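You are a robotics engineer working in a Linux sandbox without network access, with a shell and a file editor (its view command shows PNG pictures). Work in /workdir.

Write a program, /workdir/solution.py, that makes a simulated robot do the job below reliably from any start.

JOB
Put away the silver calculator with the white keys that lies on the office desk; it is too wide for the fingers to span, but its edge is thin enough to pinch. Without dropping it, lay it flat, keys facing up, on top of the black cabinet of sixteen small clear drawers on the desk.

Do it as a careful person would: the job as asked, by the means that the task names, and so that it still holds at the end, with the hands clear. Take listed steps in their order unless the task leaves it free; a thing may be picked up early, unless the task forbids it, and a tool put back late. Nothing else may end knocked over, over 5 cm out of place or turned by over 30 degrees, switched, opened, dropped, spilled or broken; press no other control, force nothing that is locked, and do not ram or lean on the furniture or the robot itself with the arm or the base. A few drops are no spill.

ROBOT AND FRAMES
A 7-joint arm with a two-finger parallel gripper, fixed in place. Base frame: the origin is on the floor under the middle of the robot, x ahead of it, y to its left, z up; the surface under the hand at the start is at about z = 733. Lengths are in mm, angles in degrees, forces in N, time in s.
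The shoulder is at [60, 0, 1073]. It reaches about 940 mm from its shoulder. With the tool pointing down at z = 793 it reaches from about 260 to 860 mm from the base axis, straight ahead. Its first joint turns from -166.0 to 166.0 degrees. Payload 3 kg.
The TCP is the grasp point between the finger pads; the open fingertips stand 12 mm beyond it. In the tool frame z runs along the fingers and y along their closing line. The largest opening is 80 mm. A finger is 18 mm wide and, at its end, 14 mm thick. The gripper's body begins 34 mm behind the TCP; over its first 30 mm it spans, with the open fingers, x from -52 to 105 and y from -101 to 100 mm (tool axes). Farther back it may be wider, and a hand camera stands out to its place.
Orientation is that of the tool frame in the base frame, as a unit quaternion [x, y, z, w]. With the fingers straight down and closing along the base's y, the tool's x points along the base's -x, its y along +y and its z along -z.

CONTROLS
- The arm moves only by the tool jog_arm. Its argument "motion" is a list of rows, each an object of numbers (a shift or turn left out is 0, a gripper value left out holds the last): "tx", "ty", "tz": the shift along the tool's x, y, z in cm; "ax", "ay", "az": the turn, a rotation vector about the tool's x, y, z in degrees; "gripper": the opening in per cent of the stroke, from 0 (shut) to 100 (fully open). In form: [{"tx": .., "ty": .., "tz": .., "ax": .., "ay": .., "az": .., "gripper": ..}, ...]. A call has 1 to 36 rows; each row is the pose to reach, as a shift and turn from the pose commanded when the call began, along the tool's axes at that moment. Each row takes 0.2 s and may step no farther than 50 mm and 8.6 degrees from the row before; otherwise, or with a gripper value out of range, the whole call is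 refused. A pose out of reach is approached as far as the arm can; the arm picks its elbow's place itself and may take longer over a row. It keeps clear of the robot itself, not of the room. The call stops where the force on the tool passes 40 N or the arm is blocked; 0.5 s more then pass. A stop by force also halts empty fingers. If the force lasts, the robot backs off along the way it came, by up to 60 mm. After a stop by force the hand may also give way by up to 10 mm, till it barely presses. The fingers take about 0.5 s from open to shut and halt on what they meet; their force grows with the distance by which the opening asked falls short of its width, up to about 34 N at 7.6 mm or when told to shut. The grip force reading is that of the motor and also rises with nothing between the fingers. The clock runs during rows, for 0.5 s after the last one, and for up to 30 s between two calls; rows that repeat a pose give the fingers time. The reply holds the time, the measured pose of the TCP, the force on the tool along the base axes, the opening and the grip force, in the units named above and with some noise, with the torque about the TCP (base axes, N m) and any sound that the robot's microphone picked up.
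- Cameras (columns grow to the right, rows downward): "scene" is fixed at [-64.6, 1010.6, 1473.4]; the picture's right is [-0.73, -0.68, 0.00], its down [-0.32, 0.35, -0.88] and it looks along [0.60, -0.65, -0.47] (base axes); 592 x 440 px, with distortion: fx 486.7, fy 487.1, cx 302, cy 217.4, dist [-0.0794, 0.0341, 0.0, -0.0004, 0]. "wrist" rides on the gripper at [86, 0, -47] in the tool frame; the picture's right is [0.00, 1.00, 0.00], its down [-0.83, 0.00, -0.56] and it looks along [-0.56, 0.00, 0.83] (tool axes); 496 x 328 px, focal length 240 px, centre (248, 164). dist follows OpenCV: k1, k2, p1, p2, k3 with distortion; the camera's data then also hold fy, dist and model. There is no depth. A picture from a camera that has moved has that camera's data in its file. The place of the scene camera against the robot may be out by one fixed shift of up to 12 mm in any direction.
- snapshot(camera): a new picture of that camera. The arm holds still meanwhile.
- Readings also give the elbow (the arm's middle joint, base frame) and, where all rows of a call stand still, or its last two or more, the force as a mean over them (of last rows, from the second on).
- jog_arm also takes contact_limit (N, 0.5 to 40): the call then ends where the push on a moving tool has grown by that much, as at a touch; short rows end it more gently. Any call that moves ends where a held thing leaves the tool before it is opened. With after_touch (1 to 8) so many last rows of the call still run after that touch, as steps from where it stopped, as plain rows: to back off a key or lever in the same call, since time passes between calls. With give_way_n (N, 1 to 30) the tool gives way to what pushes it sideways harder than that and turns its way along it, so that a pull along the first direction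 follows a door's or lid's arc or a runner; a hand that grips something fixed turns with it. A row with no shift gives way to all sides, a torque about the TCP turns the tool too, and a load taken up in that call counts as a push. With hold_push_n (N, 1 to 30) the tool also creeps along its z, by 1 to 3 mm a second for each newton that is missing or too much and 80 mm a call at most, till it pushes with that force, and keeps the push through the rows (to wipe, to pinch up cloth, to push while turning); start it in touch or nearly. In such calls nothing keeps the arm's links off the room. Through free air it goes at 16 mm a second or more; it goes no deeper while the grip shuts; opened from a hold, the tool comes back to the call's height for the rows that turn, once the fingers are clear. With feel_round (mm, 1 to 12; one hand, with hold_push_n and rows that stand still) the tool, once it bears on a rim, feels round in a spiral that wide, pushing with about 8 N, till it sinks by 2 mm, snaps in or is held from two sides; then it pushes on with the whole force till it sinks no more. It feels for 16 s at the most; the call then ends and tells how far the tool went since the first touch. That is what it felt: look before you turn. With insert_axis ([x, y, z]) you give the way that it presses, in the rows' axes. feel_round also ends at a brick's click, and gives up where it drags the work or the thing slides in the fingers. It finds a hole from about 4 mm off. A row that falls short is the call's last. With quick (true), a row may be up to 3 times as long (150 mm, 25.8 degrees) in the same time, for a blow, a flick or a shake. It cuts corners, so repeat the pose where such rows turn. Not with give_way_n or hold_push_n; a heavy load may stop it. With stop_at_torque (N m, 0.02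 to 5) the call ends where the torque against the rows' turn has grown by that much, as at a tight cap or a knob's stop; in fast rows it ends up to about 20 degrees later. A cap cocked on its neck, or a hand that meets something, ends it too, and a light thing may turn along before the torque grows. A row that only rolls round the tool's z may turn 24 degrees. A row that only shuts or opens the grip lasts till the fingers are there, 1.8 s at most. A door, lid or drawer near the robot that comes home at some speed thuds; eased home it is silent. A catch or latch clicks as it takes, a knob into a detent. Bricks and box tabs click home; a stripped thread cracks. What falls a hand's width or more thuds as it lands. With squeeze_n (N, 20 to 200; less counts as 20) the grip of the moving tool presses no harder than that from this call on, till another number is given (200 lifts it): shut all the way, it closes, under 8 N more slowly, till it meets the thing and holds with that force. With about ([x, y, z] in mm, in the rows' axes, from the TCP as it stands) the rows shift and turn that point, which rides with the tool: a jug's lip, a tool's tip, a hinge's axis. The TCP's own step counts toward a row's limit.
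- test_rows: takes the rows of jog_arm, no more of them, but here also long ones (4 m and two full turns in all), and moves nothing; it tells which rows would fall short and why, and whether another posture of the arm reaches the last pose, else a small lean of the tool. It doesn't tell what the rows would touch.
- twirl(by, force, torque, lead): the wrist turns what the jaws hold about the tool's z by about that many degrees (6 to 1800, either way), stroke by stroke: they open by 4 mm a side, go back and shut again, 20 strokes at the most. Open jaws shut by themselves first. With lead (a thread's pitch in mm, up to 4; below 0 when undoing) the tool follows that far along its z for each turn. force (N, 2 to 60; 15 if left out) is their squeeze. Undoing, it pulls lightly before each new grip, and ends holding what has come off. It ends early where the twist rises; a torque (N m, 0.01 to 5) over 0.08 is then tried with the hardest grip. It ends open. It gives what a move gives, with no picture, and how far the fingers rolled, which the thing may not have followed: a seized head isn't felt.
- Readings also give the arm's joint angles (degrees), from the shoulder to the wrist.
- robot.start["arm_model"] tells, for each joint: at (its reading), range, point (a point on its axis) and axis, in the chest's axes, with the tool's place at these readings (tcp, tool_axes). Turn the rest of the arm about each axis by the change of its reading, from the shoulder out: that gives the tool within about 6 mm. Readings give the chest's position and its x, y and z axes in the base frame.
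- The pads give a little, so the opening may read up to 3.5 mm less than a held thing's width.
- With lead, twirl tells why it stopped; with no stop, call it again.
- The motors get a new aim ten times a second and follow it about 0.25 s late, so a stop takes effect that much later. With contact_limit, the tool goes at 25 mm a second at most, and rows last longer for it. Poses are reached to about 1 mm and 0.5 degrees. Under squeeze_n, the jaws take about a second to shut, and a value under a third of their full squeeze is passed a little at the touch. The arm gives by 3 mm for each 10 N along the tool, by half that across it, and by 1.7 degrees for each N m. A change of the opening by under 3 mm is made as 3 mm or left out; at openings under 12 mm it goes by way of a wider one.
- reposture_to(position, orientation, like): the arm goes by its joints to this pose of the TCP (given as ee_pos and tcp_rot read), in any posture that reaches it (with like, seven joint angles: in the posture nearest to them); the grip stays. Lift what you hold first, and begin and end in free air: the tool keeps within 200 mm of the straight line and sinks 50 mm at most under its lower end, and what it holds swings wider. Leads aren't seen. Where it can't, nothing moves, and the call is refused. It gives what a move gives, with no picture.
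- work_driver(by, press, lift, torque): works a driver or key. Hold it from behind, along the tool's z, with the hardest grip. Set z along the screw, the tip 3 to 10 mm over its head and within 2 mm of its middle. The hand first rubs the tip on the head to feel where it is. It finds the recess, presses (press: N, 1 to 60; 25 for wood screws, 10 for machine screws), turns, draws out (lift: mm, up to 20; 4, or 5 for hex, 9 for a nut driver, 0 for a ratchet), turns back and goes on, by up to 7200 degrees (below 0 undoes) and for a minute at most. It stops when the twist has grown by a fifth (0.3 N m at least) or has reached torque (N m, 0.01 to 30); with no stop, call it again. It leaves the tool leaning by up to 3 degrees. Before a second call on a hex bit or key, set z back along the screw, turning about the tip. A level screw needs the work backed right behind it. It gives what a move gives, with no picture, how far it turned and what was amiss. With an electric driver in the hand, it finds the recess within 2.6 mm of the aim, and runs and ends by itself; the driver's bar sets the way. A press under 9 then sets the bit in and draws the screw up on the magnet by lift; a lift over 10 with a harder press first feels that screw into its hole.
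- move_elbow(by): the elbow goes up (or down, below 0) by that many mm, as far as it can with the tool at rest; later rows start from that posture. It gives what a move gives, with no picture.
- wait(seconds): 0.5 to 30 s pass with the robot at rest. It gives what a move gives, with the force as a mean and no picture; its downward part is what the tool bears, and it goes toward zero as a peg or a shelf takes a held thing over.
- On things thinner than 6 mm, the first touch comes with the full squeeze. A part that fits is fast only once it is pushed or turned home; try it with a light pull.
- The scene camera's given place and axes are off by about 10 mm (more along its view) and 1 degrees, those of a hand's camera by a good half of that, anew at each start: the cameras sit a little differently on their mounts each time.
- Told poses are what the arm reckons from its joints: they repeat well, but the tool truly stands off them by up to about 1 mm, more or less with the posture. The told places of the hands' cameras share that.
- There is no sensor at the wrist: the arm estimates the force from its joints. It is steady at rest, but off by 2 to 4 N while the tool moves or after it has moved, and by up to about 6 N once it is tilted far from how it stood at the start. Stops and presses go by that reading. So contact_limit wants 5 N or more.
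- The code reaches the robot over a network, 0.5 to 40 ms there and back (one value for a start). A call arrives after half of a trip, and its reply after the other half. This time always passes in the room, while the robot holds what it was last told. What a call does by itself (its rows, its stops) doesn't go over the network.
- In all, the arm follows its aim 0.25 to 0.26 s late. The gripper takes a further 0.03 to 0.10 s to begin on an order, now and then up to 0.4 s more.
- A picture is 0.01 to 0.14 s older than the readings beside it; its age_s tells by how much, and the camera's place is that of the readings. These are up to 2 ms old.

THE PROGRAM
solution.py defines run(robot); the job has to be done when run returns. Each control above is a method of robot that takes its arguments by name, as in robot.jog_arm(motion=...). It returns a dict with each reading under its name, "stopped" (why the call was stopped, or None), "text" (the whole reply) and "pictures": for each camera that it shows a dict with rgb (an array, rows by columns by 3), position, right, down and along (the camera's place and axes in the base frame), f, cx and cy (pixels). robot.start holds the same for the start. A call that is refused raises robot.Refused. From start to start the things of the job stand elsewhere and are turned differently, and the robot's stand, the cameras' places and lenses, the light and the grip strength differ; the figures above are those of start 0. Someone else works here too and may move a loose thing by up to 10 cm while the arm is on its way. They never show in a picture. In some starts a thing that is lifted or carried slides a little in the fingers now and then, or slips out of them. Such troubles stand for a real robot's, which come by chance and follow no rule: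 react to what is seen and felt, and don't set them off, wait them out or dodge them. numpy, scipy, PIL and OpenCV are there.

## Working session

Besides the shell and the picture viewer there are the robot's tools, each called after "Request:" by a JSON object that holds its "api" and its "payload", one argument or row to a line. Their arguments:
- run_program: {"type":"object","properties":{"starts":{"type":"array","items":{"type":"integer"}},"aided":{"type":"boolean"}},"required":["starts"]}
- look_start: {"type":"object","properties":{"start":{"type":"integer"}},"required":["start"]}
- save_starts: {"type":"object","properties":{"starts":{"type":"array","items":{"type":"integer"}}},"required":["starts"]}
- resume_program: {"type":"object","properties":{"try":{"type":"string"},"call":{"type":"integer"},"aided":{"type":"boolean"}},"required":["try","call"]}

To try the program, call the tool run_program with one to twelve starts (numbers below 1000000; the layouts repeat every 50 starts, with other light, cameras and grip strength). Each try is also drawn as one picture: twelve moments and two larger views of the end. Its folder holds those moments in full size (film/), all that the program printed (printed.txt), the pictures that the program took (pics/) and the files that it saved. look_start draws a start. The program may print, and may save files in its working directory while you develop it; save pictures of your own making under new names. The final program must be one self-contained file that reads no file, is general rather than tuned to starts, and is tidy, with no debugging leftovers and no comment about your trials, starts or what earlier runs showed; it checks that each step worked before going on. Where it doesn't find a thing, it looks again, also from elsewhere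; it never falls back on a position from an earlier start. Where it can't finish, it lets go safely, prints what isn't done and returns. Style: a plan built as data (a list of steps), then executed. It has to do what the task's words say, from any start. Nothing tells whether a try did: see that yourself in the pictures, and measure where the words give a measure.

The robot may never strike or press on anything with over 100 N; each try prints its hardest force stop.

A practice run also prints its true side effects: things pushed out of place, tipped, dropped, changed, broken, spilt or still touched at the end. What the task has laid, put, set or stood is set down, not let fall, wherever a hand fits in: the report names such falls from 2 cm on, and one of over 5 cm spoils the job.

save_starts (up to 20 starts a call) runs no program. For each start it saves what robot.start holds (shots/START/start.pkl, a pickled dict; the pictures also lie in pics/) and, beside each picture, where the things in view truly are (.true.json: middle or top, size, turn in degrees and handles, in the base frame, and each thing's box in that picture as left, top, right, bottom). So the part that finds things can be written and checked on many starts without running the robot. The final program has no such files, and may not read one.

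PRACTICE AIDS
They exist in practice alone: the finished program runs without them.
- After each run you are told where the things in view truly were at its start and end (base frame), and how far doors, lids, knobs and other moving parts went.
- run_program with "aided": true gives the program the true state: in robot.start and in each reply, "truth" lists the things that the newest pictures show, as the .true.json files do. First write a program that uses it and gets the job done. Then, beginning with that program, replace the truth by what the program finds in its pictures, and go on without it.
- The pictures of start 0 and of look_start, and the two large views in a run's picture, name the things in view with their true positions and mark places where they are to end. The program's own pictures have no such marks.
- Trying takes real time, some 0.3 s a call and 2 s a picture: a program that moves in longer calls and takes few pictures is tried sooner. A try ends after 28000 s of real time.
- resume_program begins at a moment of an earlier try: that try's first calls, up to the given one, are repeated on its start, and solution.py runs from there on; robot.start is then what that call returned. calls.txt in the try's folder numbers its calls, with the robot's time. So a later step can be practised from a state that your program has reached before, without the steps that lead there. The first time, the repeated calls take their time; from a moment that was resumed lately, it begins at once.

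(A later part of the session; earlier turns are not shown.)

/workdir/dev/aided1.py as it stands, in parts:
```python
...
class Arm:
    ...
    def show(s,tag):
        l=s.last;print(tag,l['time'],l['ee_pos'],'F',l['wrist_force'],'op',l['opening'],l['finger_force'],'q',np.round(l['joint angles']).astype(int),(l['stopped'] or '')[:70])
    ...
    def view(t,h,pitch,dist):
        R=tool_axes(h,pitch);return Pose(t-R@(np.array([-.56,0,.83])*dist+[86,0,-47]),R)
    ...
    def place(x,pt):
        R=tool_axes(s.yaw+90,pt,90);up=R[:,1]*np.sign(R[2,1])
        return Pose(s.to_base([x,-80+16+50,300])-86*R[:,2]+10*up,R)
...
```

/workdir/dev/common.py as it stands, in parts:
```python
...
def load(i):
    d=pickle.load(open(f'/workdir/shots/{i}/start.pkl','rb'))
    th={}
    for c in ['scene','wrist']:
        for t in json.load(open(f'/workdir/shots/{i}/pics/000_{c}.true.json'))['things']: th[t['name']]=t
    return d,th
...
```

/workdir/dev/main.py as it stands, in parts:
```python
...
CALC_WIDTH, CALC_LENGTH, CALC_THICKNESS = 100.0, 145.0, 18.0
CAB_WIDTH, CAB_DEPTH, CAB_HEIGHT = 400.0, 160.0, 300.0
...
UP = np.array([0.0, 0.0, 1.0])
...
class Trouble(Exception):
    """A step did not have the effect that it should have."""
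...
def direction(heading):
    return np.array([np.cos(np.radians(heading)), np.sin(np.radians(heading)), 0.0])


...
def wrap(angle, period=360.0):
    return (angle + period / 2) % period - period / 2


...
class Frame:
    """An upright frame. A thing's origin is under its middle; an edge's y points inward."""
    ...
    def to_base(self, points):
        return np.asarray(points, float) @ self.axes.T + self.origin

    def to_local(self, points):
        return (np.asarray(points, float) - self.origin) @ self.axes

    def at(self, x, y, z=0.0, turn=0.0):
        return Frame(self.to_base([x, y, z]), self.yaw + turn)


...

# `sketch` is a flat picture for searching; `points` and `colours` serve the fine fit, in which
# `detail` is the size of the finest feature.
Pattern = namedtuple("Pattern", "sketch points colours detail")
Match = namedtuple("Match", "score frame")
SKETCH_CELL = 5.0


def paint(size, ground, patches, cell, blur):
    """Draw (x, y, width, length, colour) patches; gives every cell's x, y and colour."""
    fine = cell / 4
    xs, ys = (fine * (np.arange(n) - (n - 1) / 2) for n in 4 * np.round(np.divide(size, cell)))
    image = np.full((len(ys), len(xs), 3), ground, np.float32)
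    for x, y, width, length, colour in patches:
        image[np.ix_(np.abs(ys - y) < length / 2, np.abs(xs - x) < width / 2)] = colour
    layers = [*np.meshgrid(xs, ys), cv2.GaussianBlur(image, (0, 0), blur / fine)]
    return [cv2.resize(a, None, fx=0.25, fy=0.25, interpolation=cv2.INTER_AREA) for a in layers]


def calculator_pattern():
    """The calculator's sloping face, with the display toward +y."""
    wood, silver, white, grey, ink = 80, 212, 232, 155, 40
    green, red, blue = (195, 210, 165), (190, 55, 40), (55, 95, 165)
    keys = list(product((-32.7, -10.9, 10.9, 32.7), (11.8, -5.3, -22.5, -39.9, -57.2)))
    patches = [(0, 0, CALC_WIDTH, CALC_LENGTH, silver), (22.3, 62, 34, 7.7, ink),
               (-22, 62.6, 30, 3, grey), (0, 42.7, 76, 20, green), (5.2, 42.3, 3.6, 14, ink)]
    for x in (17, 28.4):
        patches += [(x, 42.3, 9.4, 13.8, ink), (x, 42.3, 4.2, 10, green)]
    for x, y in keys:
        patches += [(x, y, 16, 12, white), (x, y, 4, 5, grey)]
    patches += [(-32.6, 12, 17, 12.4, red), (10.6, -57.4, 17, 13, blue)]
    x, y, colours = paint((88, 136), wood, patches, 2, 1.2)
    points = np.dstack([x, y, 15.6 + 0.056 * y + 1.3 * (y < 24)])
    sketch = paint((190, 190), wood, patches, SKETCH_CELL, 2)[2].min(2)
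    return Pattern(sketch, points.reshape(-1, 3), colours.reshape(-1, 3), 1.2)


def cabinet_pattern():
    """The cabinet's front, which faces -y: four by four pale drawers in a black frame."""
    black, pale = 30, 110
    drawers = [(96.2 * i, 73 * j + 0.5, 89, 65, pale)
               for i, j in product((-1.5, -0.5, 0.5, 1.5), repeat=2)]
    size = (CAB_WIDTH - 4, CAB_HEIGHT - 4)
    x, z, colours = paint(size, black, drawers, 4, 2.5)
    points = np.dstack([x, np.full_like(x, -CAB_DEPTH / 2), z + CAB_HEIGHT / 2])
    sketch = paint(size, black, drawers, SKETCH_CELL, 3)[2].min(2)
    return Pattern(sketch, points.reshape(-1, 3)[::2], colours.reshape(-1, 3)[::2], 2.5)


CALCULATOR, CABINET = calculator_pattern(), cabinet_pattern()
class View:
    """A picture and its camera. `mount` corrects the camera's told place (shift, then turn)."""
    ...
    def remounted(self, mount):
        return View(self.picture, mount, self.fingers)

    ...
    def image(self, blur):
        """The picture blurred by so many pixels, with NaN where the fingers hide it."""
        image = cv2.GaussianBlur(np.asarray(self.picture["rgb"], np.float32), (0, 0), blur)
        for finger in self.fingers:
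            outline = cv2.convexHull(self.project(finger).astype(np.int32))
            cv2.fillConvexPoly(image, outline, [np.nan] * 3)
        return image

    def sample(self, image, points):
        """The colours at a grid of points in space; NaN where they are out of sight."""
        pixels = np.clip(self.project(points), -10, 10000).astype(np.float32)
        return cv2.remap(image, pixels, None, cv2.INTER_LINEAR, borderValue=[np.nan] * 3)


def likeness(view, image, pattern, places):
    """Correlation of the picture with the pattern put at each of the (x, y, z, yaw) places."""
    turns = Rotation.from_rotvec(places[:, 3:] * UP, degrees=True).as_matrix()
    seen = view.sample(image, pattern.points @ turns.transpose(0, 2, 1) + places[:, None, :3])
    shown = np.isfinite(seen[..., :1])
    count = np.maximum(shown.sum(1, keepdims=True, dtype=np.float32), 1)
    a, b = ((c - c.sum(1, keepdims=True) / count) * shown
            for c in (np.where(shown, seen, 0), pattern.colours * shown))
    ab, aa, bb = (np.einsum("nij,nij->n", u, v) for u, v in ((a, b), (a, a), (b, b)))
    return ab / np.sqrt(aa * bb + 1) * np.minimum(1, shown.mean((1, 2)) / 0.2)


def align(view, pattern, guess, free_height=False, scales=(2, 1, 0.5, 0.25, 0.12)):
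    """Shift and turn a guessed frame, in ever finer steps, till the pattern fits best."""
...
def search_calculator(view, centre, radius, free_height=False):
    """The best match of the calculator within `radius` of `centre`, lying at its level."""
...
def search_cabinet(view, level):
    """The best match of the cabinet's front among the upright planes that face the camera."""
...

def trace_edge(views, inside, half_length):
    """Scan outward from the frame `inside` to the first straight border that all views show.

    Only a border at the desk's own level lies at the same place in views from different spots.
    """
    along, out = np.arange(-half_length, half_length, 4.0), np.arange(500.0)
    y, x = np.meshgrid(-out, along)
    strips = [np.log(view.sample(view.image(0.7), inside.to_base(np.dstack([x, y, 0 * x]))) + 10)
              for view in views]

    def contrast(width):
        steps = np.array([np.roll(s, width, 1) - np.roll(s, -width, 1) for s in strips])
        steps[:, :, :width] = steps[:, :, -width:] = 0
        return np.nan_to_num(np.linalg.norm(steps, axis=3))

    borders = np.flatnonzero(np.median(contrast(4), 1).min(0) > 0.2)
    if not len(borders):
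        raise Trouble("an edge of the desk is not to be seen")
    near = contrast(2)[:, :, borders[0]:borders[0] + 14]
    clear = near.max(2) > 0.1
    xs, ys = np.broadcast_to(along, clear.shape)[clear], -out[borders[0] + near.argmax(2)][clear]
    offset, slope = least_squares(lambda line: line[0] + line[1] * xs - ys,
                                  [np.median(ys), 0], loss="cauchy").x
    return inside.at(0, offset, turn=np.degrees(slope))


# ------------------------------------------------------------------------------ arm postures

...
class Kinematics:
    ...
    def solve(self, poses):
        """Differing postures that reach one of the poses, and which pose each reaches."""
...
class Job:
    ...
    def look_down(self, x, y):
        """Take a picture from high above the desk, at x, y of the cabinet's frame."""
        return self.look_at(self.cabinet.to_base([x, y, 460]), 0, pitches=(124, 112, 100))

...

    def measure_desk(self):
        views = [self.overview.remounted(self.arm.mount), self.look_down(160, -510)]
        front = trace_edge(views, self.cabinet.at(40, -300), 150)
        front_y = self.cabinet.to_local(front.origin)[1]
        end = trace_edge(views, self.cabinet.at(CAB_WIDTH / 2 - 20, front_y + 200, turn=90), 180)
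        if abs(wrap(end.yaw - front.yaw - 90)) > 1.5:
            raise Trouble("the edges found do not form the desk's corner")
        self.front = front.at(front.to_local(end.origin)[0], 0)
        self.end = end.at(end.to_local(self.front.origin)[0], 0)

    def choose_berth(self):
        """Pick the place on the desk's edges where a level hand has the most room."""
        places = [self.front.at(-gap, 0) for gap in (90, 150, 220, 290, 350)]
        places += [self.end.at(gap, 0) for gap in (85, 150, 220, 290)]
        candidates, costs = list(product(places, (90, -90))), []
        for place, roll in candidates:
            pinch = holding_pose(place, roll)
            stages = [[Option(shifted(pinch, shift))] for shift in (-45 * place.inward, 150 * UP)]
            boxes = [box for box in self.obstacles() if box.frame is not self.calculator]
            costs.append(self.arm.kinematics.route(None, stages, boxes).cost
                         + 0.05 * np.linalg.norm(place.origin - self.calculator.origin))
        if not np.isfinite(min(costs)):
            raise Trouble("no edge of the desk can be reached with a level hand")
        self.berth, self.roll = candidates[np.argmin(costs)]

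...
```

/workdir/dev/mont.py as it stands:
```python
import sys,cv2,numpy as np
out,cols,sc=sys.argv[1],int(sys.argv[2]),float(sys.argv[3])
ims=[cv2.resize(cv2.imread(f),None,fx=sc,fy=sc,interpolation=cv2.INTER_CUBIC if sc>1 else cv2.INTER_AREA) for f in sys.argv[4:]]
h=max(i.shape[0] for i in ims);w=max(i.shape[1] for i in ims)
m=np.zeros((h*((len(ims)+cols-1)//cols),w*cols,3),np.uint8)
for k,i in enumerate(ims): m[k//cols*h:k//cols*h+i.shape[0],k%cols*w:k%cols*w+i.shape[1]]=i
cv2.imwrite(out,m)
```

```bash
cd /workdir && grep -v '^      ' runs/008_start11/log.txt; echo ------; grep -v '^      ' runs/008_start1/log.txt | head -50
```

```text
> find the cabinet
    match cab 0.60 [ 806.6 -404.5  804.2] -124.9
    match calc 0.89 [115.5 595.  733. ] -57.8
    match cab 0.92 [529.2 562.6 722.4] -83.4
  cab err [-2.6 -9.9 -1.4] 0.6
> find the calculator
    match calc 0.90 [121.5 559.3 721.5] -55.9
  calc err [ 3.5 -1.7  0.5] 1.1 true in cab [ -45.4 -408.7    8.6] 26
> calibrate the hand camera
  mount [5.48, -0.26, 1.73, -0.11, -0.15, 0.31] 0.52
  calc err [ 0.1 -1.   0.5] 0.7 true in cab [ -45.4 -408.7    8.6] 26
> measure the cabinet
    match cab 0.94 [522.  562.7 720.3] -83.6
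    match cab 0.93 [520.7 562.4 721.5] -83.6
  calc err [ 0.1 -1.   0.5] 0.7 true in cab [ -43.2 -400.4    9.5] 27
  cab err [-1.8 -1.5 -0.5] 0.4
> measure the desk's edges
  calc err [ 0.1 -1.   0.5] 0.7 true in cab [ -43.2 -400.4    9.5] 27
  edges [ 254.1 -612.3    0. ] [ 254.9 -612.3    0. ] -0.58 -0.34
> choose an edge of the desk
  calc err [ 0.1 -1.   0.5] 0.7 true in cab [ -43.2 -400.4    9.5] 27
  berth [ 104.1 -610.8    0. ] -90 shoulder [ 507.9 -520.1  351.6]
> line the calculator up with the edge
    match calc 0.86 [118.3 560.2 721.5] -56.1
    match calc 0.78 [117.5 560.8 721.5] -56.2
    match calc 0.79 [ -7.5 400.  721.5] 2.4
  calc err [ 0.5 -1.   0.5] 0.4 true in cab [ 101.9 -543.3    9.5] 86
> push it part way over the edge
    match calc 0.86 [ -8.6 401.7 721.5] 2.1
    match calc 0.83 [-59.  392.8 721.5] 6.0
  calc err [-0.  -0.2  0.5] 1.0 true in cab [ 104.2 -594.9    9.5] 89
> pinch its overhanging side
  inhand [ 0.2 -1.1 35. ] yaw -1 tilt 1
> lift it
  inhand [-0.5 -0.7 34.9] yaw 0 tilt 0
> carry it to the cabinet
  inhand [-0.5 -0.7 35.7] yaw 0 tilt 0
> set it down across the top's front edge
  calc err [  0.1  -0.7 -35.5] 0.4 true in cab [ -0.7 -64.1 345.5] 90
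> push it fully onto the top
    match calc 0.78 [ 456.1  555.6 1021.5] 7.0
    match calc 0.60 [ 456.4  555.9 1021.5] 7.0
    match calc 0.79 [ 518.9  562.7 1021.5] 6.9
  calc err [0.9 0.7 0.5] 0.9 true in cab [  0.1  -2.8 309.5] 90
------
> find the cabinet
    match cab 0.92 [139.  884.5 723. ] -6.5
  cab err [-4.5 -5.   5. ] -0.5
> find the calculator
    match calc 0.92 [ 29.5 385.9 717.5] -63.8
  calc err [ -1.5  -2.1 -10.5] 0.2 true in cab [ -51.1 -505.5   15. ] -57
> calibrate the hand camera
  mount [-3.22, 4.4, -5.27, 0.42, 0.35, 0.21] 0.32
  calc err [0.5 0.3 1.7] 0.1 true in cab [ -51.1 -505.5   15. ] -57
> measure the cabinet
    match cab 0.92 [136.  882.1 728.3] -6.8
    match cab 0.92 [136.  880.8 729.7] -6.8
  calc err [0.5 0.3 1.7] 0.1 true in cab [ -45.5 -501.8    8.3] -57
  cab err [-1.9 -1.  -1.7] -0.8
> measure the desk's edges
  TROUBLE an edge of the desk is not to be seen
> find the calculator
    match calc 0.93 [ 31.4 388.6 729.7] -64.0
  calc err [0.4 0.6 1.7] 0.0 true in cab [ -45.5 -501.8    8.3] -57
> measure the cabinet
    match cab 0.93 [136.1 882.5 727.7] -6.8
    match cab 0.92 [135.8 880.6 729.7] -6.8
  calc err [0.4 0.6 1.7] 0.0 true in cab [ -45.9 -501.5    8.3] -57
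  cab err [-1.7 -0.8 -1.7] -0.8
> measure the desk's edges
  TROUBLE an edge of the desk is not to be seen
> find the calculator
    match calc 0.92 [ 31.6 388.5 729.7] -63.9
  calc err [0.6 0.5 1.7] 0.1 true in cab [ -45.9 -501.5    8.3] -57
> measure the cabinet
    match cab 0.92 [136.  882.5 727.7] -6.8
    match cab 0.92 [135.7 880.6 729.7] -6.8
  calc err [0.6 0.5 1.7] 0.1 true in cab [ -45.4 -501.6    8.3] -57
  cab err [-1.6 -0.8 -1.7] -0.8
> measure the desk's edges
  TROUBLE an edge of the desk is not to be seen
> find the calculator
    match calc 0.92 [ 31.6 388.7 729.7] -64.0
  calc err [0.6 0.7 1.7] 0.0 true in cab [ -45.4 -501.6    8.3] -57
> measure the cabinet
    match cab 0.93 [136.3 882.6 727.7] -6.9
    match cab 0.92 [135.9 880.7 729.7] -6.9
  calc err [0.6 0.7 1.7] 0.0 true in cab [ -45.3 -501.7    8.3] -57
  cab err [-1.9 -0.9 -1.7] -0.9
> measure the desk's edges
  TROUBLE an edge of the desk is not to be seen
> find the calculator
    match calc 0.92 [ 31.7 388.6 729.7] -64.0
  calc err [0.7 0.6 1.7] 0.0 true in cab [ -45.3 -501.7    8.3] -57
> measure the cabinet
```

```bash
cd /workdir && ls runs/008_start1/pics | head -30; python -c "
import pickle,cv2
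d=pickle.load(open('runs/008_start1/snaps.pkl','rb'))
for i,s in enumerate(d['log'][:8]):
    print(i,s['step'],s['cam'],s['pic'].get('age_s'))
    cv2.imwrite(f'/tmp/s{i}.png',s['pic']['rgb'][...,::-1])
"; python dev/mont.py /tmp/m.png 3 1 /tmp/s[0-7].png
```

```text
000_scene.json
000_scene.png
000_wrist.json
000_wrist.png
002_wrist.json
002_wrist.png
006_wrist.json
006_wrist.png
010_wrist.json
010_wrist.png
013_wrist.json
013_wrist.png
017_wrist.json
017_wrist.png
021_wrist.json
021_wrist.png
025_wrist.json
025_wrist.png
028_wrist.json
028_wrist.png
032_wrist.json
032_wrist.png
036_wrist.json
036_wrist.png
039_wrist.json
039_wrist.png
043_wrist.json
043_wrist.png
047_wrist.json
047_wrist.png
0 find the cabinet wrist 0.07
1 find the calculator wrist 0.076
2 calibrate the hand camera wrist 0.071
3 calibrate the hand camera wrist 0.085
4 calibrate the hand camera wrist 0.079
5 measure the cabinet wrist 0.074
6 measure the desk's edges wrist 0.092
7 find the calculator wrist 0.094
```

View /tmp/m.png

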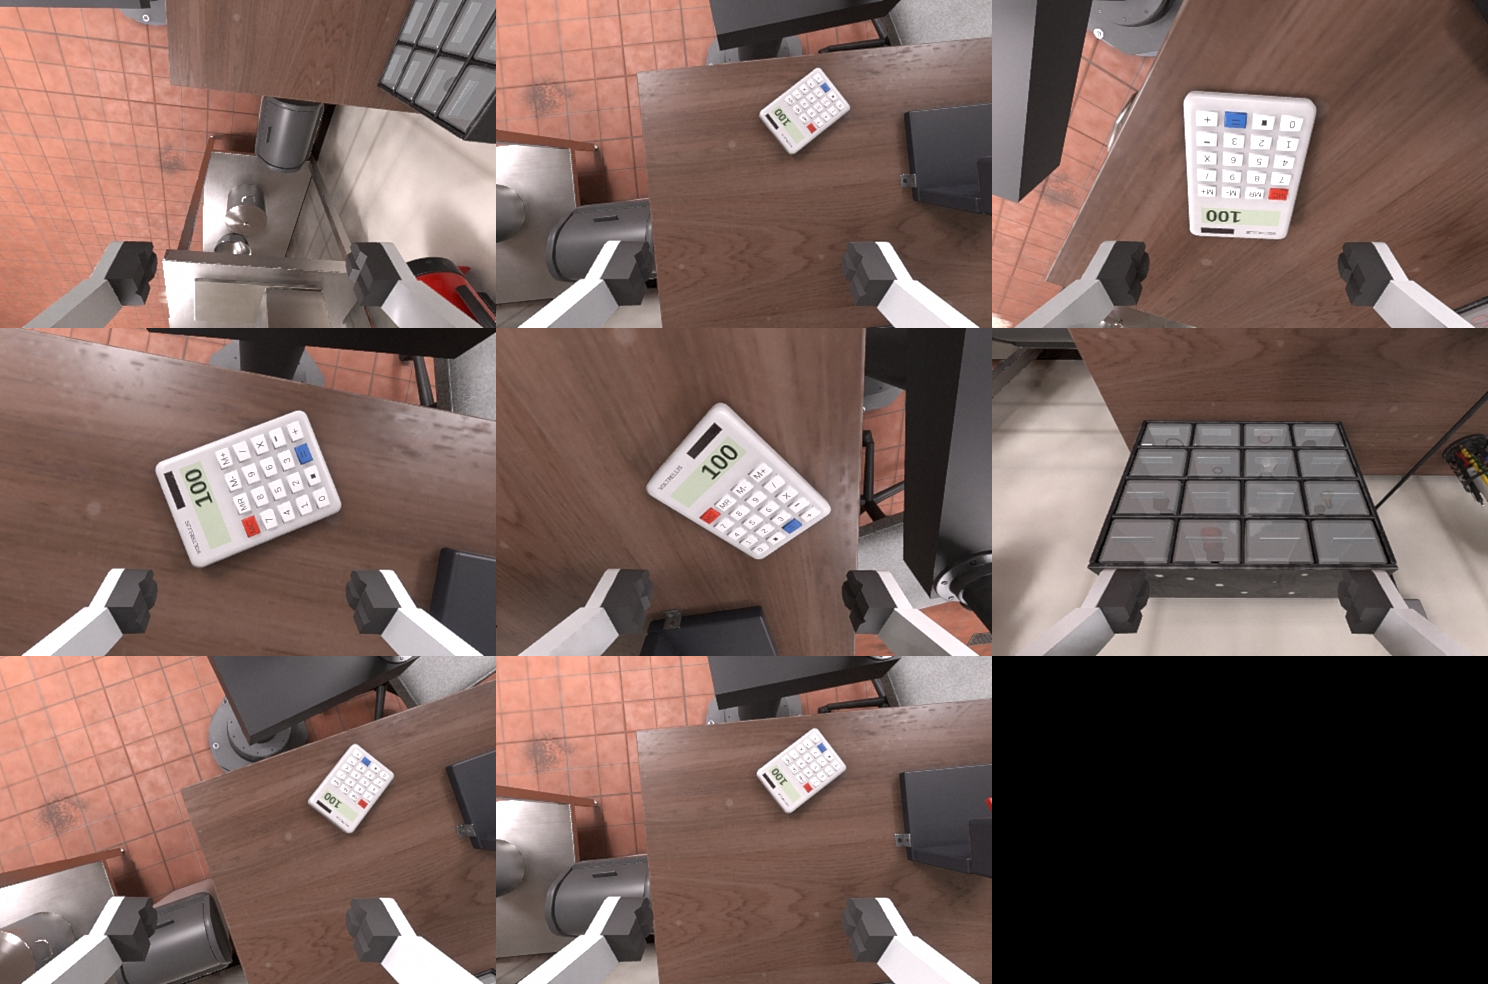

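View /workdir/runs/008_start11/film.png

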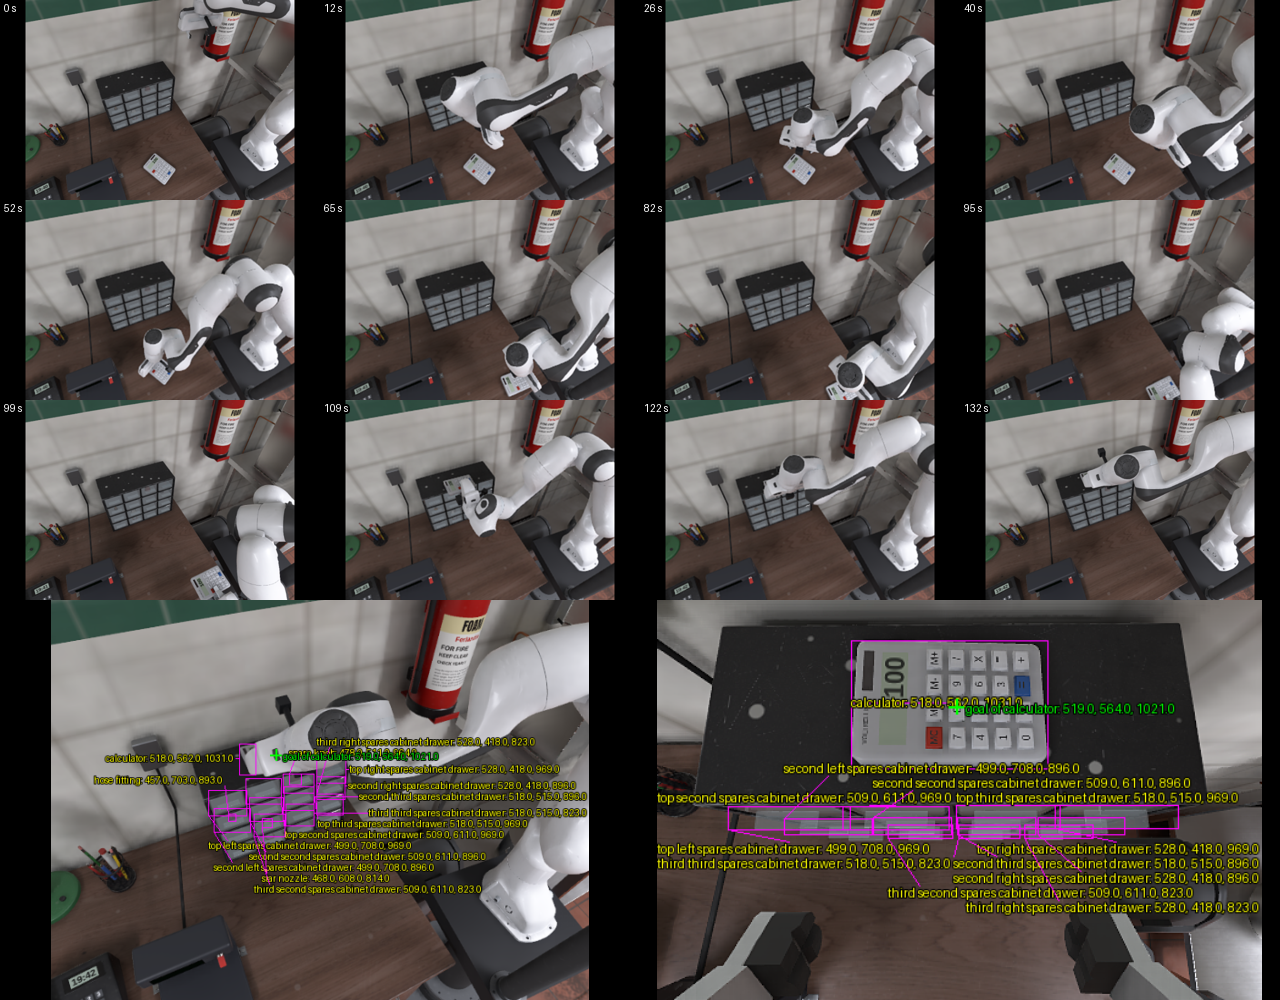

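```bash
cd /workdir && cat > dev/edge_dbg.py <<'EOF'
import sys,pickle,cv2,numpy as np
sys.path.insert(0,'dev')
from main import *
np.set_printoptions(suppress=True,precision=2,linewidth=200)
d=pickle.load(open(sys.argv[1]+'/snaps.pkl','rb'))
L=d['log']; cab=Frame(*d['cab'])
i=[k for k,s in enumerate(L) if 'edges' in s['step']][0]
j=[k for k,s in enumerate(L) if s['step']=='find the calculator'][0]
m=L[i]['mount']
views=[View(L[j]['pic'],m),View(L[i]['pic'],m)]
rows=[]
for inside,hl in ((cab.at(40,-300),150),(cab.at(180,-410,turn=90),180)):
    along, out = np.arange(-hl, hl, 1.0), np.arange(500.0)
    y, x = np.meshgrid(-out, along)
    raw=[v.sample(v.image(0.7), inside.to_base(np.dstack([x, y, 0 * x]))) for v in views]
    strips=[np.log(r+10) for r in raw]
    steps = np.array([np.roll(s, 4, 1) - np.roll(s, -4, 1) for s in strips]); steps[:,:,:4]=steps[:,:,-4:]=0
    c=np.nan_to_num(np.linalg.norm(steps,axis=3))
    med=np.median(c,1); k=med.min(0).argmax()
    print(k,med[:,k], 'inside max',med.min(0)[:k-10].max())
    rows.append(np.hstack([np.nan_to_num(r) for r in raw]))
cv2.imwrite('/tmp/m.png',np.vstack(rows)[...,::-1])
EOF
python dev/edge_dbg.py runs/008_start11; python dev/edge_dbg.py runs/008_start1
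```

```text
311 [0.45 0.45] inside max 0.13043837
76 [1.04 1.17] inside max 0.037425682
308 [0.4  0.44] inside max 0.14767095
84 [0.22 0.27] inside max 0.031246461[ WARN:0@0.588] global loadsave.cpp:1063 imwrite_ Unsupported depth image for selected encoder is fallbacked to CV_8U.
[ WARN:0@0.620] global loadsave.cpp:1063 imwrite_ Unsupported depth image for selected encoder is fallbacked to CV_8U.
```

View /tmp/m.png

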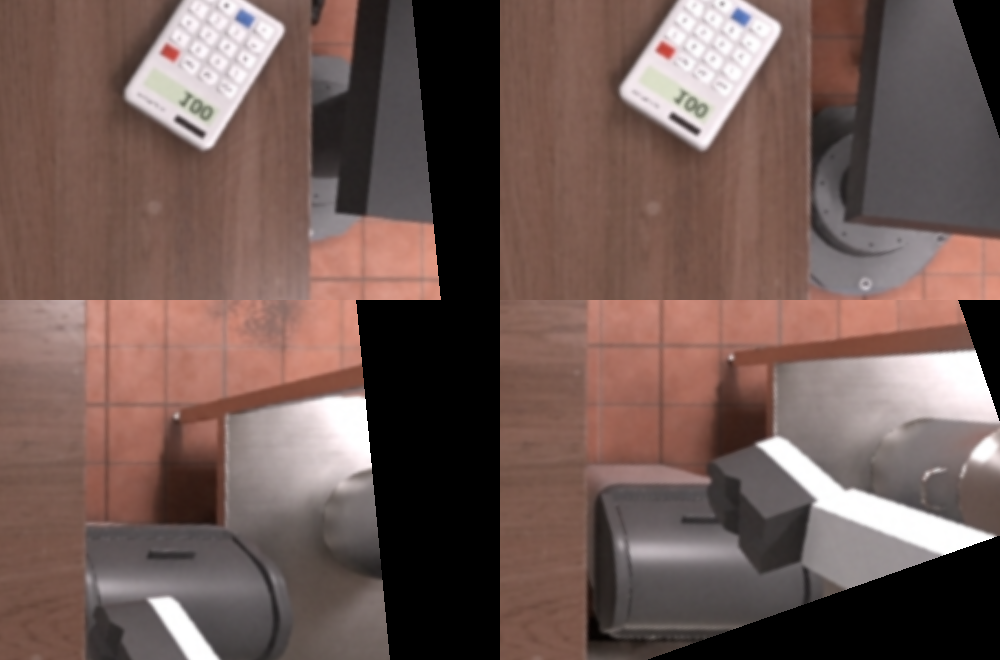

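```bash
cd /workdir && cat > dev/match_dbg.py <<'EOF'
import sys,pickle,cv2,numpy as np
sys.path.insert(0,'dev')
from main import *
np.set_printoptions(suppress=True,precision=2,linewidth=200)
def mkview(s,mount=None):
    rd=s['rd']; position=np.array(rd['ee_pos']); axes=Rotation.from_quat(rd['tcp_rot']).as_matrix()
    finger = np.array([(x, rd["opening"] / 2 + y, z) for x in (-13, 13) for y, z in ((-2, 14), (17, 14), (-2, -34), (30, -34))])
    fingers = [position + (finger * [1, side, 1]) @ axes.T for side in (-1, 1)]
    return View(s['pic'],s['mount'] if mount is None else mount,fingers if s['cam']=='wrist' else ())
if __name__=='__main__':
    d=pickle.load(open(sys.argv[1]+'/snaps.pkl','rb')); n=0
    import glob,os
    for f in glob.glob('/tmp/t_*.png'): os.remove(f)
    for i,s in enumerate(d['log']):
        if s['cam']!='wrist' or not s['mount'].any() or s['step'].startswith('measure'): continue
        v=mkview(s); im=np.nan_to_num(v.image(0.3),nan=0).astype(np.uint8)
        cv2.putText(im,f"{i} {s['step'][:30]}",(5,15),0,0.5,(255,255,0),1)
        cv2.imwrite(f'/tmp/t_{n:02d}.png',im[...,::-1]); n+=1
EOF
python dev/match_dbg.py runs/008_start11; python dev/mont.py /tmp/m.png 3 1 /tmp/t_*.png
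```

```text
(no output)
```

View /tmp/m.png

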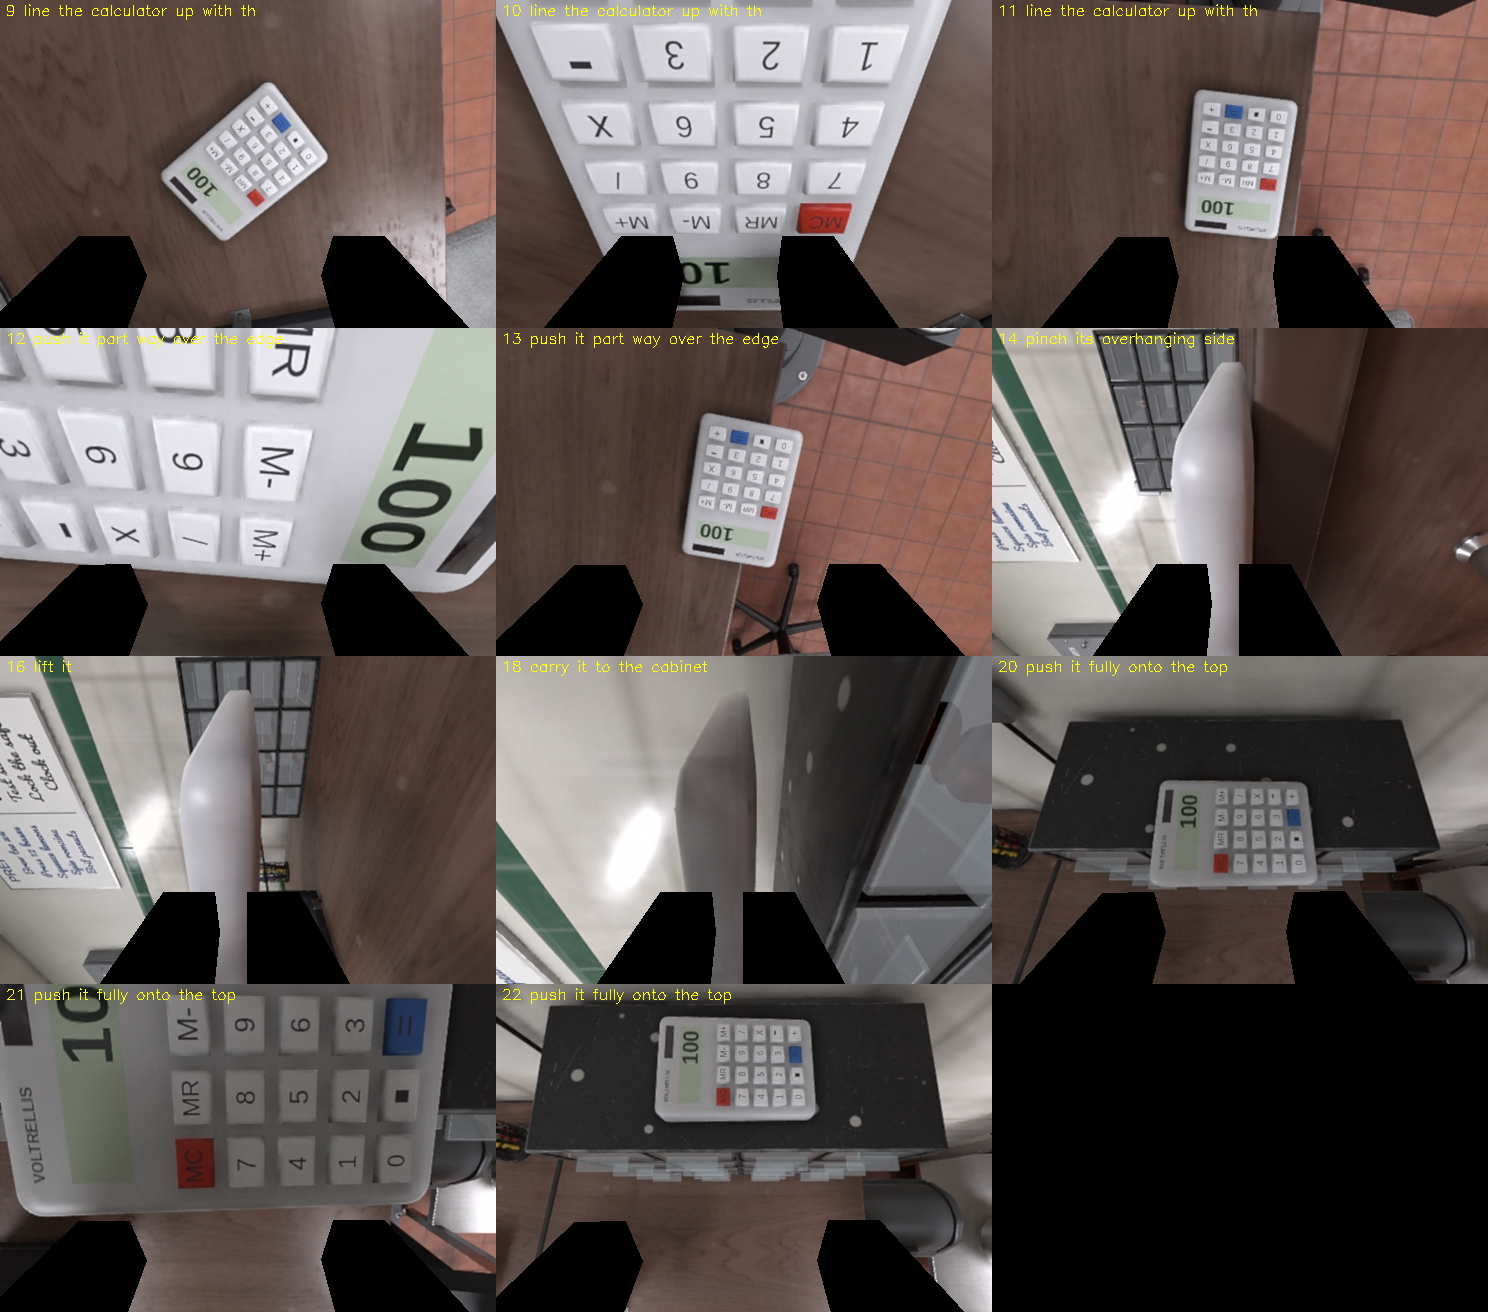

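```bash
cd /workdir && cp dev/main.py dev/main_v1.py && cat > dev/like_dbg.py <<'EOF'
import sys,pickle,cv2,numpy as np,time
sys.path.insert(0,'dev')
import main
from main import *
from match_dbg import mkview
def mk(power,order):
    def likeness(view, image, pattern, places):
        turns = Rotation.from_rotvec(places[:, 3:] * UP, degrees=True).as_matrix()
        seen = view.sample(image, pattern.points @ turns.transpose(0, 2, 1) + places[:, None, :3])
        shown = np.isfinite(seen[..., :1])
        x=pattern.points[:,0]/100; y=(pattern.points[:,1] if pattern is CALCULATOR else pattern.points[:,2]-150)/100
        B=np.stack([x**i*y**j for i in range(order+1) for j in range(order+1-i)],1)
        smooth=B*shown
        fit=np.linalg.solve(B.T@smooth+1e-6*np.eye(B.shape[1]),smooth.transpose(0,2,1))
        f=(lambda c:c**power) if power else (lambda c:np.log(c+20))
        a,b=(c-smooth@(fit@c) for c in (np.where(shown,f(seen),0),f(pattern.colours)*shown))
        ab, aa, bb = (np.einsum("nij,nij->n", u, v) for u, v in ((a, b), (a, a), (b, b)))
        return ab / np.sqrt(aa * bb + 1) * np.minimum(1, shown.mean((1, 2)) / 0.2)
    return likeness
for run in sys.argv[1:]:
    d=pickle.load(open(run+'/snaps.pkl','rb'))
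    mount=d['log'][-1]['mount']
    for i,s in enumerate(d['log'][:24]):
        c=s['calc']
        if s['cam']!='wrist' or not c or s['rd']['opening']<30 or 'cabinet' in s['step']: continue
        v=mkview(s,mount); T=Frame(np.array(c['centre'])-10*UP,c['yaw'])
        out=[]
        for p,o in ((1,0),(1,2),(.5,2),(0,2),(.5,3)):
            main.likeness=mk(p,o); t=time.time()
            m=align(v,CALCULATOR,T); e=T.to_local(m.frame.origin)
            bad=max(align(v,CALCULATOR,T.at(*(70*direction(a))[:2]),scales=(2,1)).score for a in range(0,360,45))
            out.append(f'{m.score:.2f}/{bad:.2f} ({e[0]:4.1f},{e[1]:4.1f})')
        print(i,s['step'][:12],' | '.join(out))
EOF
python dev/like_dbg.py runs/008_start11
```

```text
3 find the cal 0.90/0.43 ( 0.8,-0.5) | 0.90/0.25 ( 0.8,-0.5) | 0.92/0.23 ( 0.8,-0.5) | 0.94/0.21 ( 1.0,-0.4) | 0.92/0.21 ( 0.8,-0.5)
4 calibrate th 0.88/0.41 ( 1.1, 0.0) | 0.86/0.26 ( 1.1, 0.0) | 0.89/0.25 ( 1.1, 0.0) | 0.91/0.24 ( 1.2, 0.1) | 0.88/0.23 ( 1.1, 0.0)
5 calibrate th 0.86/0.37 ( 0.9,-0.2) | 0.84/0.25 ( 0.9,-0.2) | 0.88/0.23 ( 1.0,-0.1) | 0.91/0.21 ( 1.1, 0.0) | 0.87/0.21 ( 1.0,-0.1)
6 calibrate th 0.74/0.46 ( 0.5,-0.7) | 0.75/0.29 ( 0.5,-0.7) | 0.79/0.27 ( 0.8,-0.5) | 0.82/0.24 ( 0.8,-0.5) | 0.78/0.22 ( 0.6,-0.5)
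8 measure the  0.91/0.44 (-0.1, 0.6) | 0.90/0.25 (-0.1, 0.6) | 0.93/0.23 (-0.0, 0.5) | 0.94/0.23 ( 0.2, 0.6) | 0.92/0.26 ( 0.1, 0.7)
9 line the cal 0.86/0.37 ( 0.7,-0.1) | 0.85/0.25 ( 0.7,-0.1) | 0.88/0.23 ( 0.7, 0.0) | 0.91/0.21 ( 1.0, 0.1) | 0.87/0.21 ( 0.7, 0.0)
10 line the cal 0.76/0.55 ( 0.0, 0.3) | 0.72/0.30 ( 0.3,-0.0) | 0.77/0.30 ( 0.7, 1.1) | 0.81/0.29 ( 0.9, 1.2) | 0.75/0.27 ( 0.8, 0.9)
11 line the cal 0.79/0.40 ( 0.4,-0.8) | 0.85/0.27 ( 0.6,-0.8) | 0.88/0.26 ( 0.6,-0.6) | 0.90/0.26 ( 0.7,-0.8) | 0.87/0.28 ( 0.7,-0.8)
12 push it part 0.85/0.41 (-0.5, 1.5) | 0.74/0.27 (-0.3, 1.1) | 0.78/0.26 (-0.3, 1.4) | 0.80/0.25 ( 0.6, 1.0) | 0.77/0.25 (-0.2, 1.5)
13 push it part 0.83/0.42 ( 0.0, 0.0) | 0.87/0.28 ( 0.0, 0.0) | 0.90/0.31 ( 0.2,-0.0) | 0.92/0.33 ( 0.3,-0.0) | 0.89/0.23 ( 0.2,-0.0)
20 push it full 0.78/0.42 ( 0.4, 0.6) | 0.79/0.32 ( 0.4, 0.7) | 0.83/0.32 ( 0.4, 0.7) | 0.85/0.32 ( 0.5, 0.7) | 0.81/0.27 ( 0.4, 0.7)
21 push it full 0.60/0.60 ( 0.7, 1.0) | 0.81/0.47 ( 0.4, 1.2) | 0.84/0.51 ( 0.4, 1.2) | 0.85/0.52 ( 0.6, 1.1) | 0.80/0.41 ( 0.3, 1.2)
22 push it full 0.79/0.42 ( 1.3, 0.6) | 0.78/0.29 ( 1.3, 0.8) | 0.82/0.28 ( 1.4, 0.9) | 0.84/0.27 ( 1.4, 0.9) | 0.80/0.20 ( 1.4, 0.9)
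```

```bash
cd /workdir && python - <<'EOF'
s=open('dev/main.py').read()
def rep(a,b,cnt=1):
    global s
    assert s.count(a)==cnt,(s.count(a),a)
    s=s.replace(a,b)
rep('''# `sketch` is a flat picture for searching; `points` and `colours` serve the fine fit, in which
# `detail` is the size of the finest feature.
Pattern = namedtuple("Pattern", "sketch points colours detail")
Match = namedtuple("Match", "score frame")
SKETCH_CELL = 5.0
''','''Match = namedtuple("Match", "score frame")
SKETCH_CELL = 5.0


def tone(colours):
    return np.log(colours + 20)


class Pattern:
    """A face's look: a coarse sketch for the search and a grid of points for the fine fit."""

    def __init__(self, sketch, points, colours, detail):
        self.sketch = sketch
        self.detail = detail    # size of the finest feature
        self.points = points.reshape(-1, 3)
        self.tones = tone(colours.reshape(-1, 3))
        u, v = np.meshgrid(*(np.linspace(-1, 1, n) for n in points.shape[:2]), indexing="ij")
        self.shading = np.dstack([u ** 0, u, v, u * u, u * v, v * v]).reshape(-1, 6)
''')
rep('return Pattern(sketch, points.reshape(-1, 3), colours.reshape(-1, 3), 1.2)','return Pattern(sketch, points, colours, 1.2)')
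rep('''    size = (CAB_WIDTH - 4, CAB_HEIGHT - 4)
    x, z, colours = paint(size, black, drawers, 4, 2.5)
    points = np.dstack([x, np.full_like(x, -CAB_DEPTH / 2), z + CAB_HEIGHT / 2])
    sketch = paint(size, black, drawers, SKETCH_CELL, 3)[2].min(2)
    return Pattern(sketch, points.reshape(-1, 3)[::2], colours.reshape(-1, 3)[::2], 2.5)
''','''    x, z, colours = paint((CAB_WIDTH - 4, CAB_HEIGHT - 4), black, drawers, SKETCH_CELL, 2.5)
    points = np.dstack([x, np.full_like(x, -CAB_DEPTH / 2), z + CAB_HEIGHT / 2])
    return Pattern(colours.min(2), points, colours, 2.5)
''')
rep('''    """Correlation of the picture with the pattern put at each of the (x, y, z, yaw) places."""''','''    """Correlation, smooth shading aside, with the pattern put at each (x, y, z, yaw) place."""''')
rep('''    count = np.maximum(shown.sum(1, keepdims=True, dtype=np.float32), 1)
    a, b = ((c - c.sum(1, keepdims=True) / count) * shown
            for c in (np.where(shown, seen, 0), pattern.colours * shown))
''','''    shading = pattern.shading * shown
    normal = pattern.shading.T @ shading + 1e-6 * np.eye(6)
    a, b = (c - shading @ np.linalg.solve(normal, pattern.shading.T @ c)
            for c in (np.where(shown, tone(seen), 0), pattern.tones * shown))
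''')
i=s.index('def trace_edge'); j=s.index('# ------------------------------------------------------------------------------ arm postures')
s=s[:i]+'''def trace_edge(views, inside, half_length, calculator):
    """Scan outward from the frame `inside` to the first straight border that all views show.

    Only a border at the desk's own level lies at the same place in views from different spots.
    """
    along, out = np.arange(-half_length, half_length, 4.0), np.arange(500.0)
    y, x = np.meshgrid(-out, along)
    points = inside.to_base(np.dstack([x, y, 0 * x]))
    strips = np.array([tone(view.sample(view.image(0.7), points)) for view in views])
    strips += 2 * (strips - strips.mean(3, keepdims=True))    # hue tells more than brightness
    x, y, _ = np.abs(calculator.to_local(points)).transpose(2, 0, 1)
    strips[:, (x < CALC_WIDTH / 2 + 15) & (y < CALC_LENGTH / 2 + 15)] = np.nan

    def contrast(width):
        steps = np.roll(strips, width, 2) - np.roll(strips, -width, 2)
        steps[:, :, :width] = steps[:, :, -width:] = 0
        return np.linalg.norm(steps, axis=3)

    coarse = contrast(4)
    share = (coarse > 0.15).sum(1) / np.maximum(np.isfinite(coarse).sum(1), len(along) / 2)
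    borders = np.flatnonzero(share.min(0) > 0.6)
    if not len(borders):
        return None
    near = np.nan_to_num(contrast(2)[:, :, borders[0]:borders[0] + 14])
    clear = near.max(2) > 0.08
    xs, ys = np.broadcast_to(along, clear.shape)[clear], -out[borders[0] + near.argmax(2)][clear]
    offset, slope = least_squares(lambda line: line[0] + line[1] * xs - ys,
                                  [np.median(ys), 0], loss="cauchy").x
    return inside.at(0, offset, turn=np.degrees(slope))


def find_desk_corner(views, cabinet, calculator):
    """The desk's front and end edges, as frames at the corner where they meet; else None."""
    front = trace_edge(views, cabinet.at(40, -300), 150, calculator)
    if front:
        y = cabinet.to_local(front.origin)[1] + 180
        end = trace_edge(views, cabinet.at(CAB_WIDTH / 2 - 20, y, turn=90), 160, calculator)
        if end and abs(wrap(end.yaw - front.yaw - 90)) < 1.5:
            front = front.at(front.to_local(end.origin)[0], 0)
            return front, end.at(end.to_local(front.origin)[0], 0)
    return None


'''+s[j:]
i=s.index('    def measure_desk'); j=s.index('    def choose_berth')
s=s[:i]+'''    def measure_desk(self):
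        views = [self.overview.remounted(self.arm.mount)]
        for x, y in ((170, -520), (40, -580), (230, -400)):
            views.append(self.look_down(x, y))
            edges = find_desk_corner(views[-2:], self.cabinet, self.calculator)
            if edges:
                self.front, self.end = edges
                return
        raise Trouble("the desk's edges are not to be seen")

'''+s[j:]
open('dev/main.py','w').write(s)
EOF
cat > dev/edge_dbg.py <<'EOF'
import sys,pickle,cv2,numpy as np,time
sys.path.insert(0,'dev')
import main
from main import *
from match_dbg import mkview
np.set_printoptions(suppress=True,precision=1,linewidth=200)
of=np.flatnonzero
for run in sys.argv[1:]:
    d=pickle.load(open(run+'/snaps.pkl','rb'))
    L=d['log']; cab=Frame(*d['cab']); k=d['th'].get('spares cabinet top')
    tc=Frame(np.array(k['top'])-300*UP,k['yaw']) if k else cab
    i=[k for k,s in enumerate(L) if 'edges' in s['step']][0]
    j=[k for k,s in enumerate(L[:i]) if s['step']=='find the calculator'][-1]
    m=L[i]['mount']; views=[mkview(L[j],m),mkview(L[i],m)]
    calc=search_calculator(views[0],cab.to_base([70,-420,0]),450)
    shares=[]
    def spy(a):
        f=sys._getframe(1); sh=f.f_locals['share'].min(0); b=of(a)
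        shares.append((round(sh[:b[0]-6].max(),2),round(sh[b[0]:b[0]+12].max(),2)) if len(b) else ('none',sh.max())); return b
    np.flatnonzero=spy
    e=find_desk_corner(views,cab,calc.frame); np.flatnonzero=of
    c=[s for s in L if s['step']=='measure the cabinet'][0]; t=time.time(); v=mkview(c); r=search_cabinet(v,cab.origin[2]); t=time.time()-t
    mm=align(v,CABINET,Frame([*r.frame.origin[:2],cab.origin[2]],r.frame.yaw))
    print(run[5:],[tuple(map(float,x)) if x[0]!='none' else x for x in shares],e and (tc.to_local(e[0].at(-150,0).origin)[1:],tc.to_local(e[1].at(85,0).origin)[:1],np.array([wrap(e[0].yaw-tc.yaw),wrap(e[1].yaw-tc.yaw-90)])),'cab',round(mm.score,2),tc.to_local(mm.frame.to_base([0,-80,0]))+[0,80,0],round(wrap(mm.frame.yaw-tc.yaw),1),round(t,1))
EOF
python dev/edge_dbg.py runs/008_start1 runs/008_start11 | sed 's/array//g'; cat dev/main.py dev/wrap.py > solution.py
```

```text
008_start1 [(0.45, 1.0), (0.01, 0.98)] (([-610.8,    1.7]), ([259.7]), ([-0.4, -1. ])) cab 0.92 [0.8 1.1 1.7] -0.6 2.6
008_start11 [(0.41, 1.0), (0.02, 1.0)] (([-609.4,    0.5]), ([260.]), ([ 0.7, -0.1])) cab 0.93 [2.3 1.5 0.5] 0.4 2.7
```

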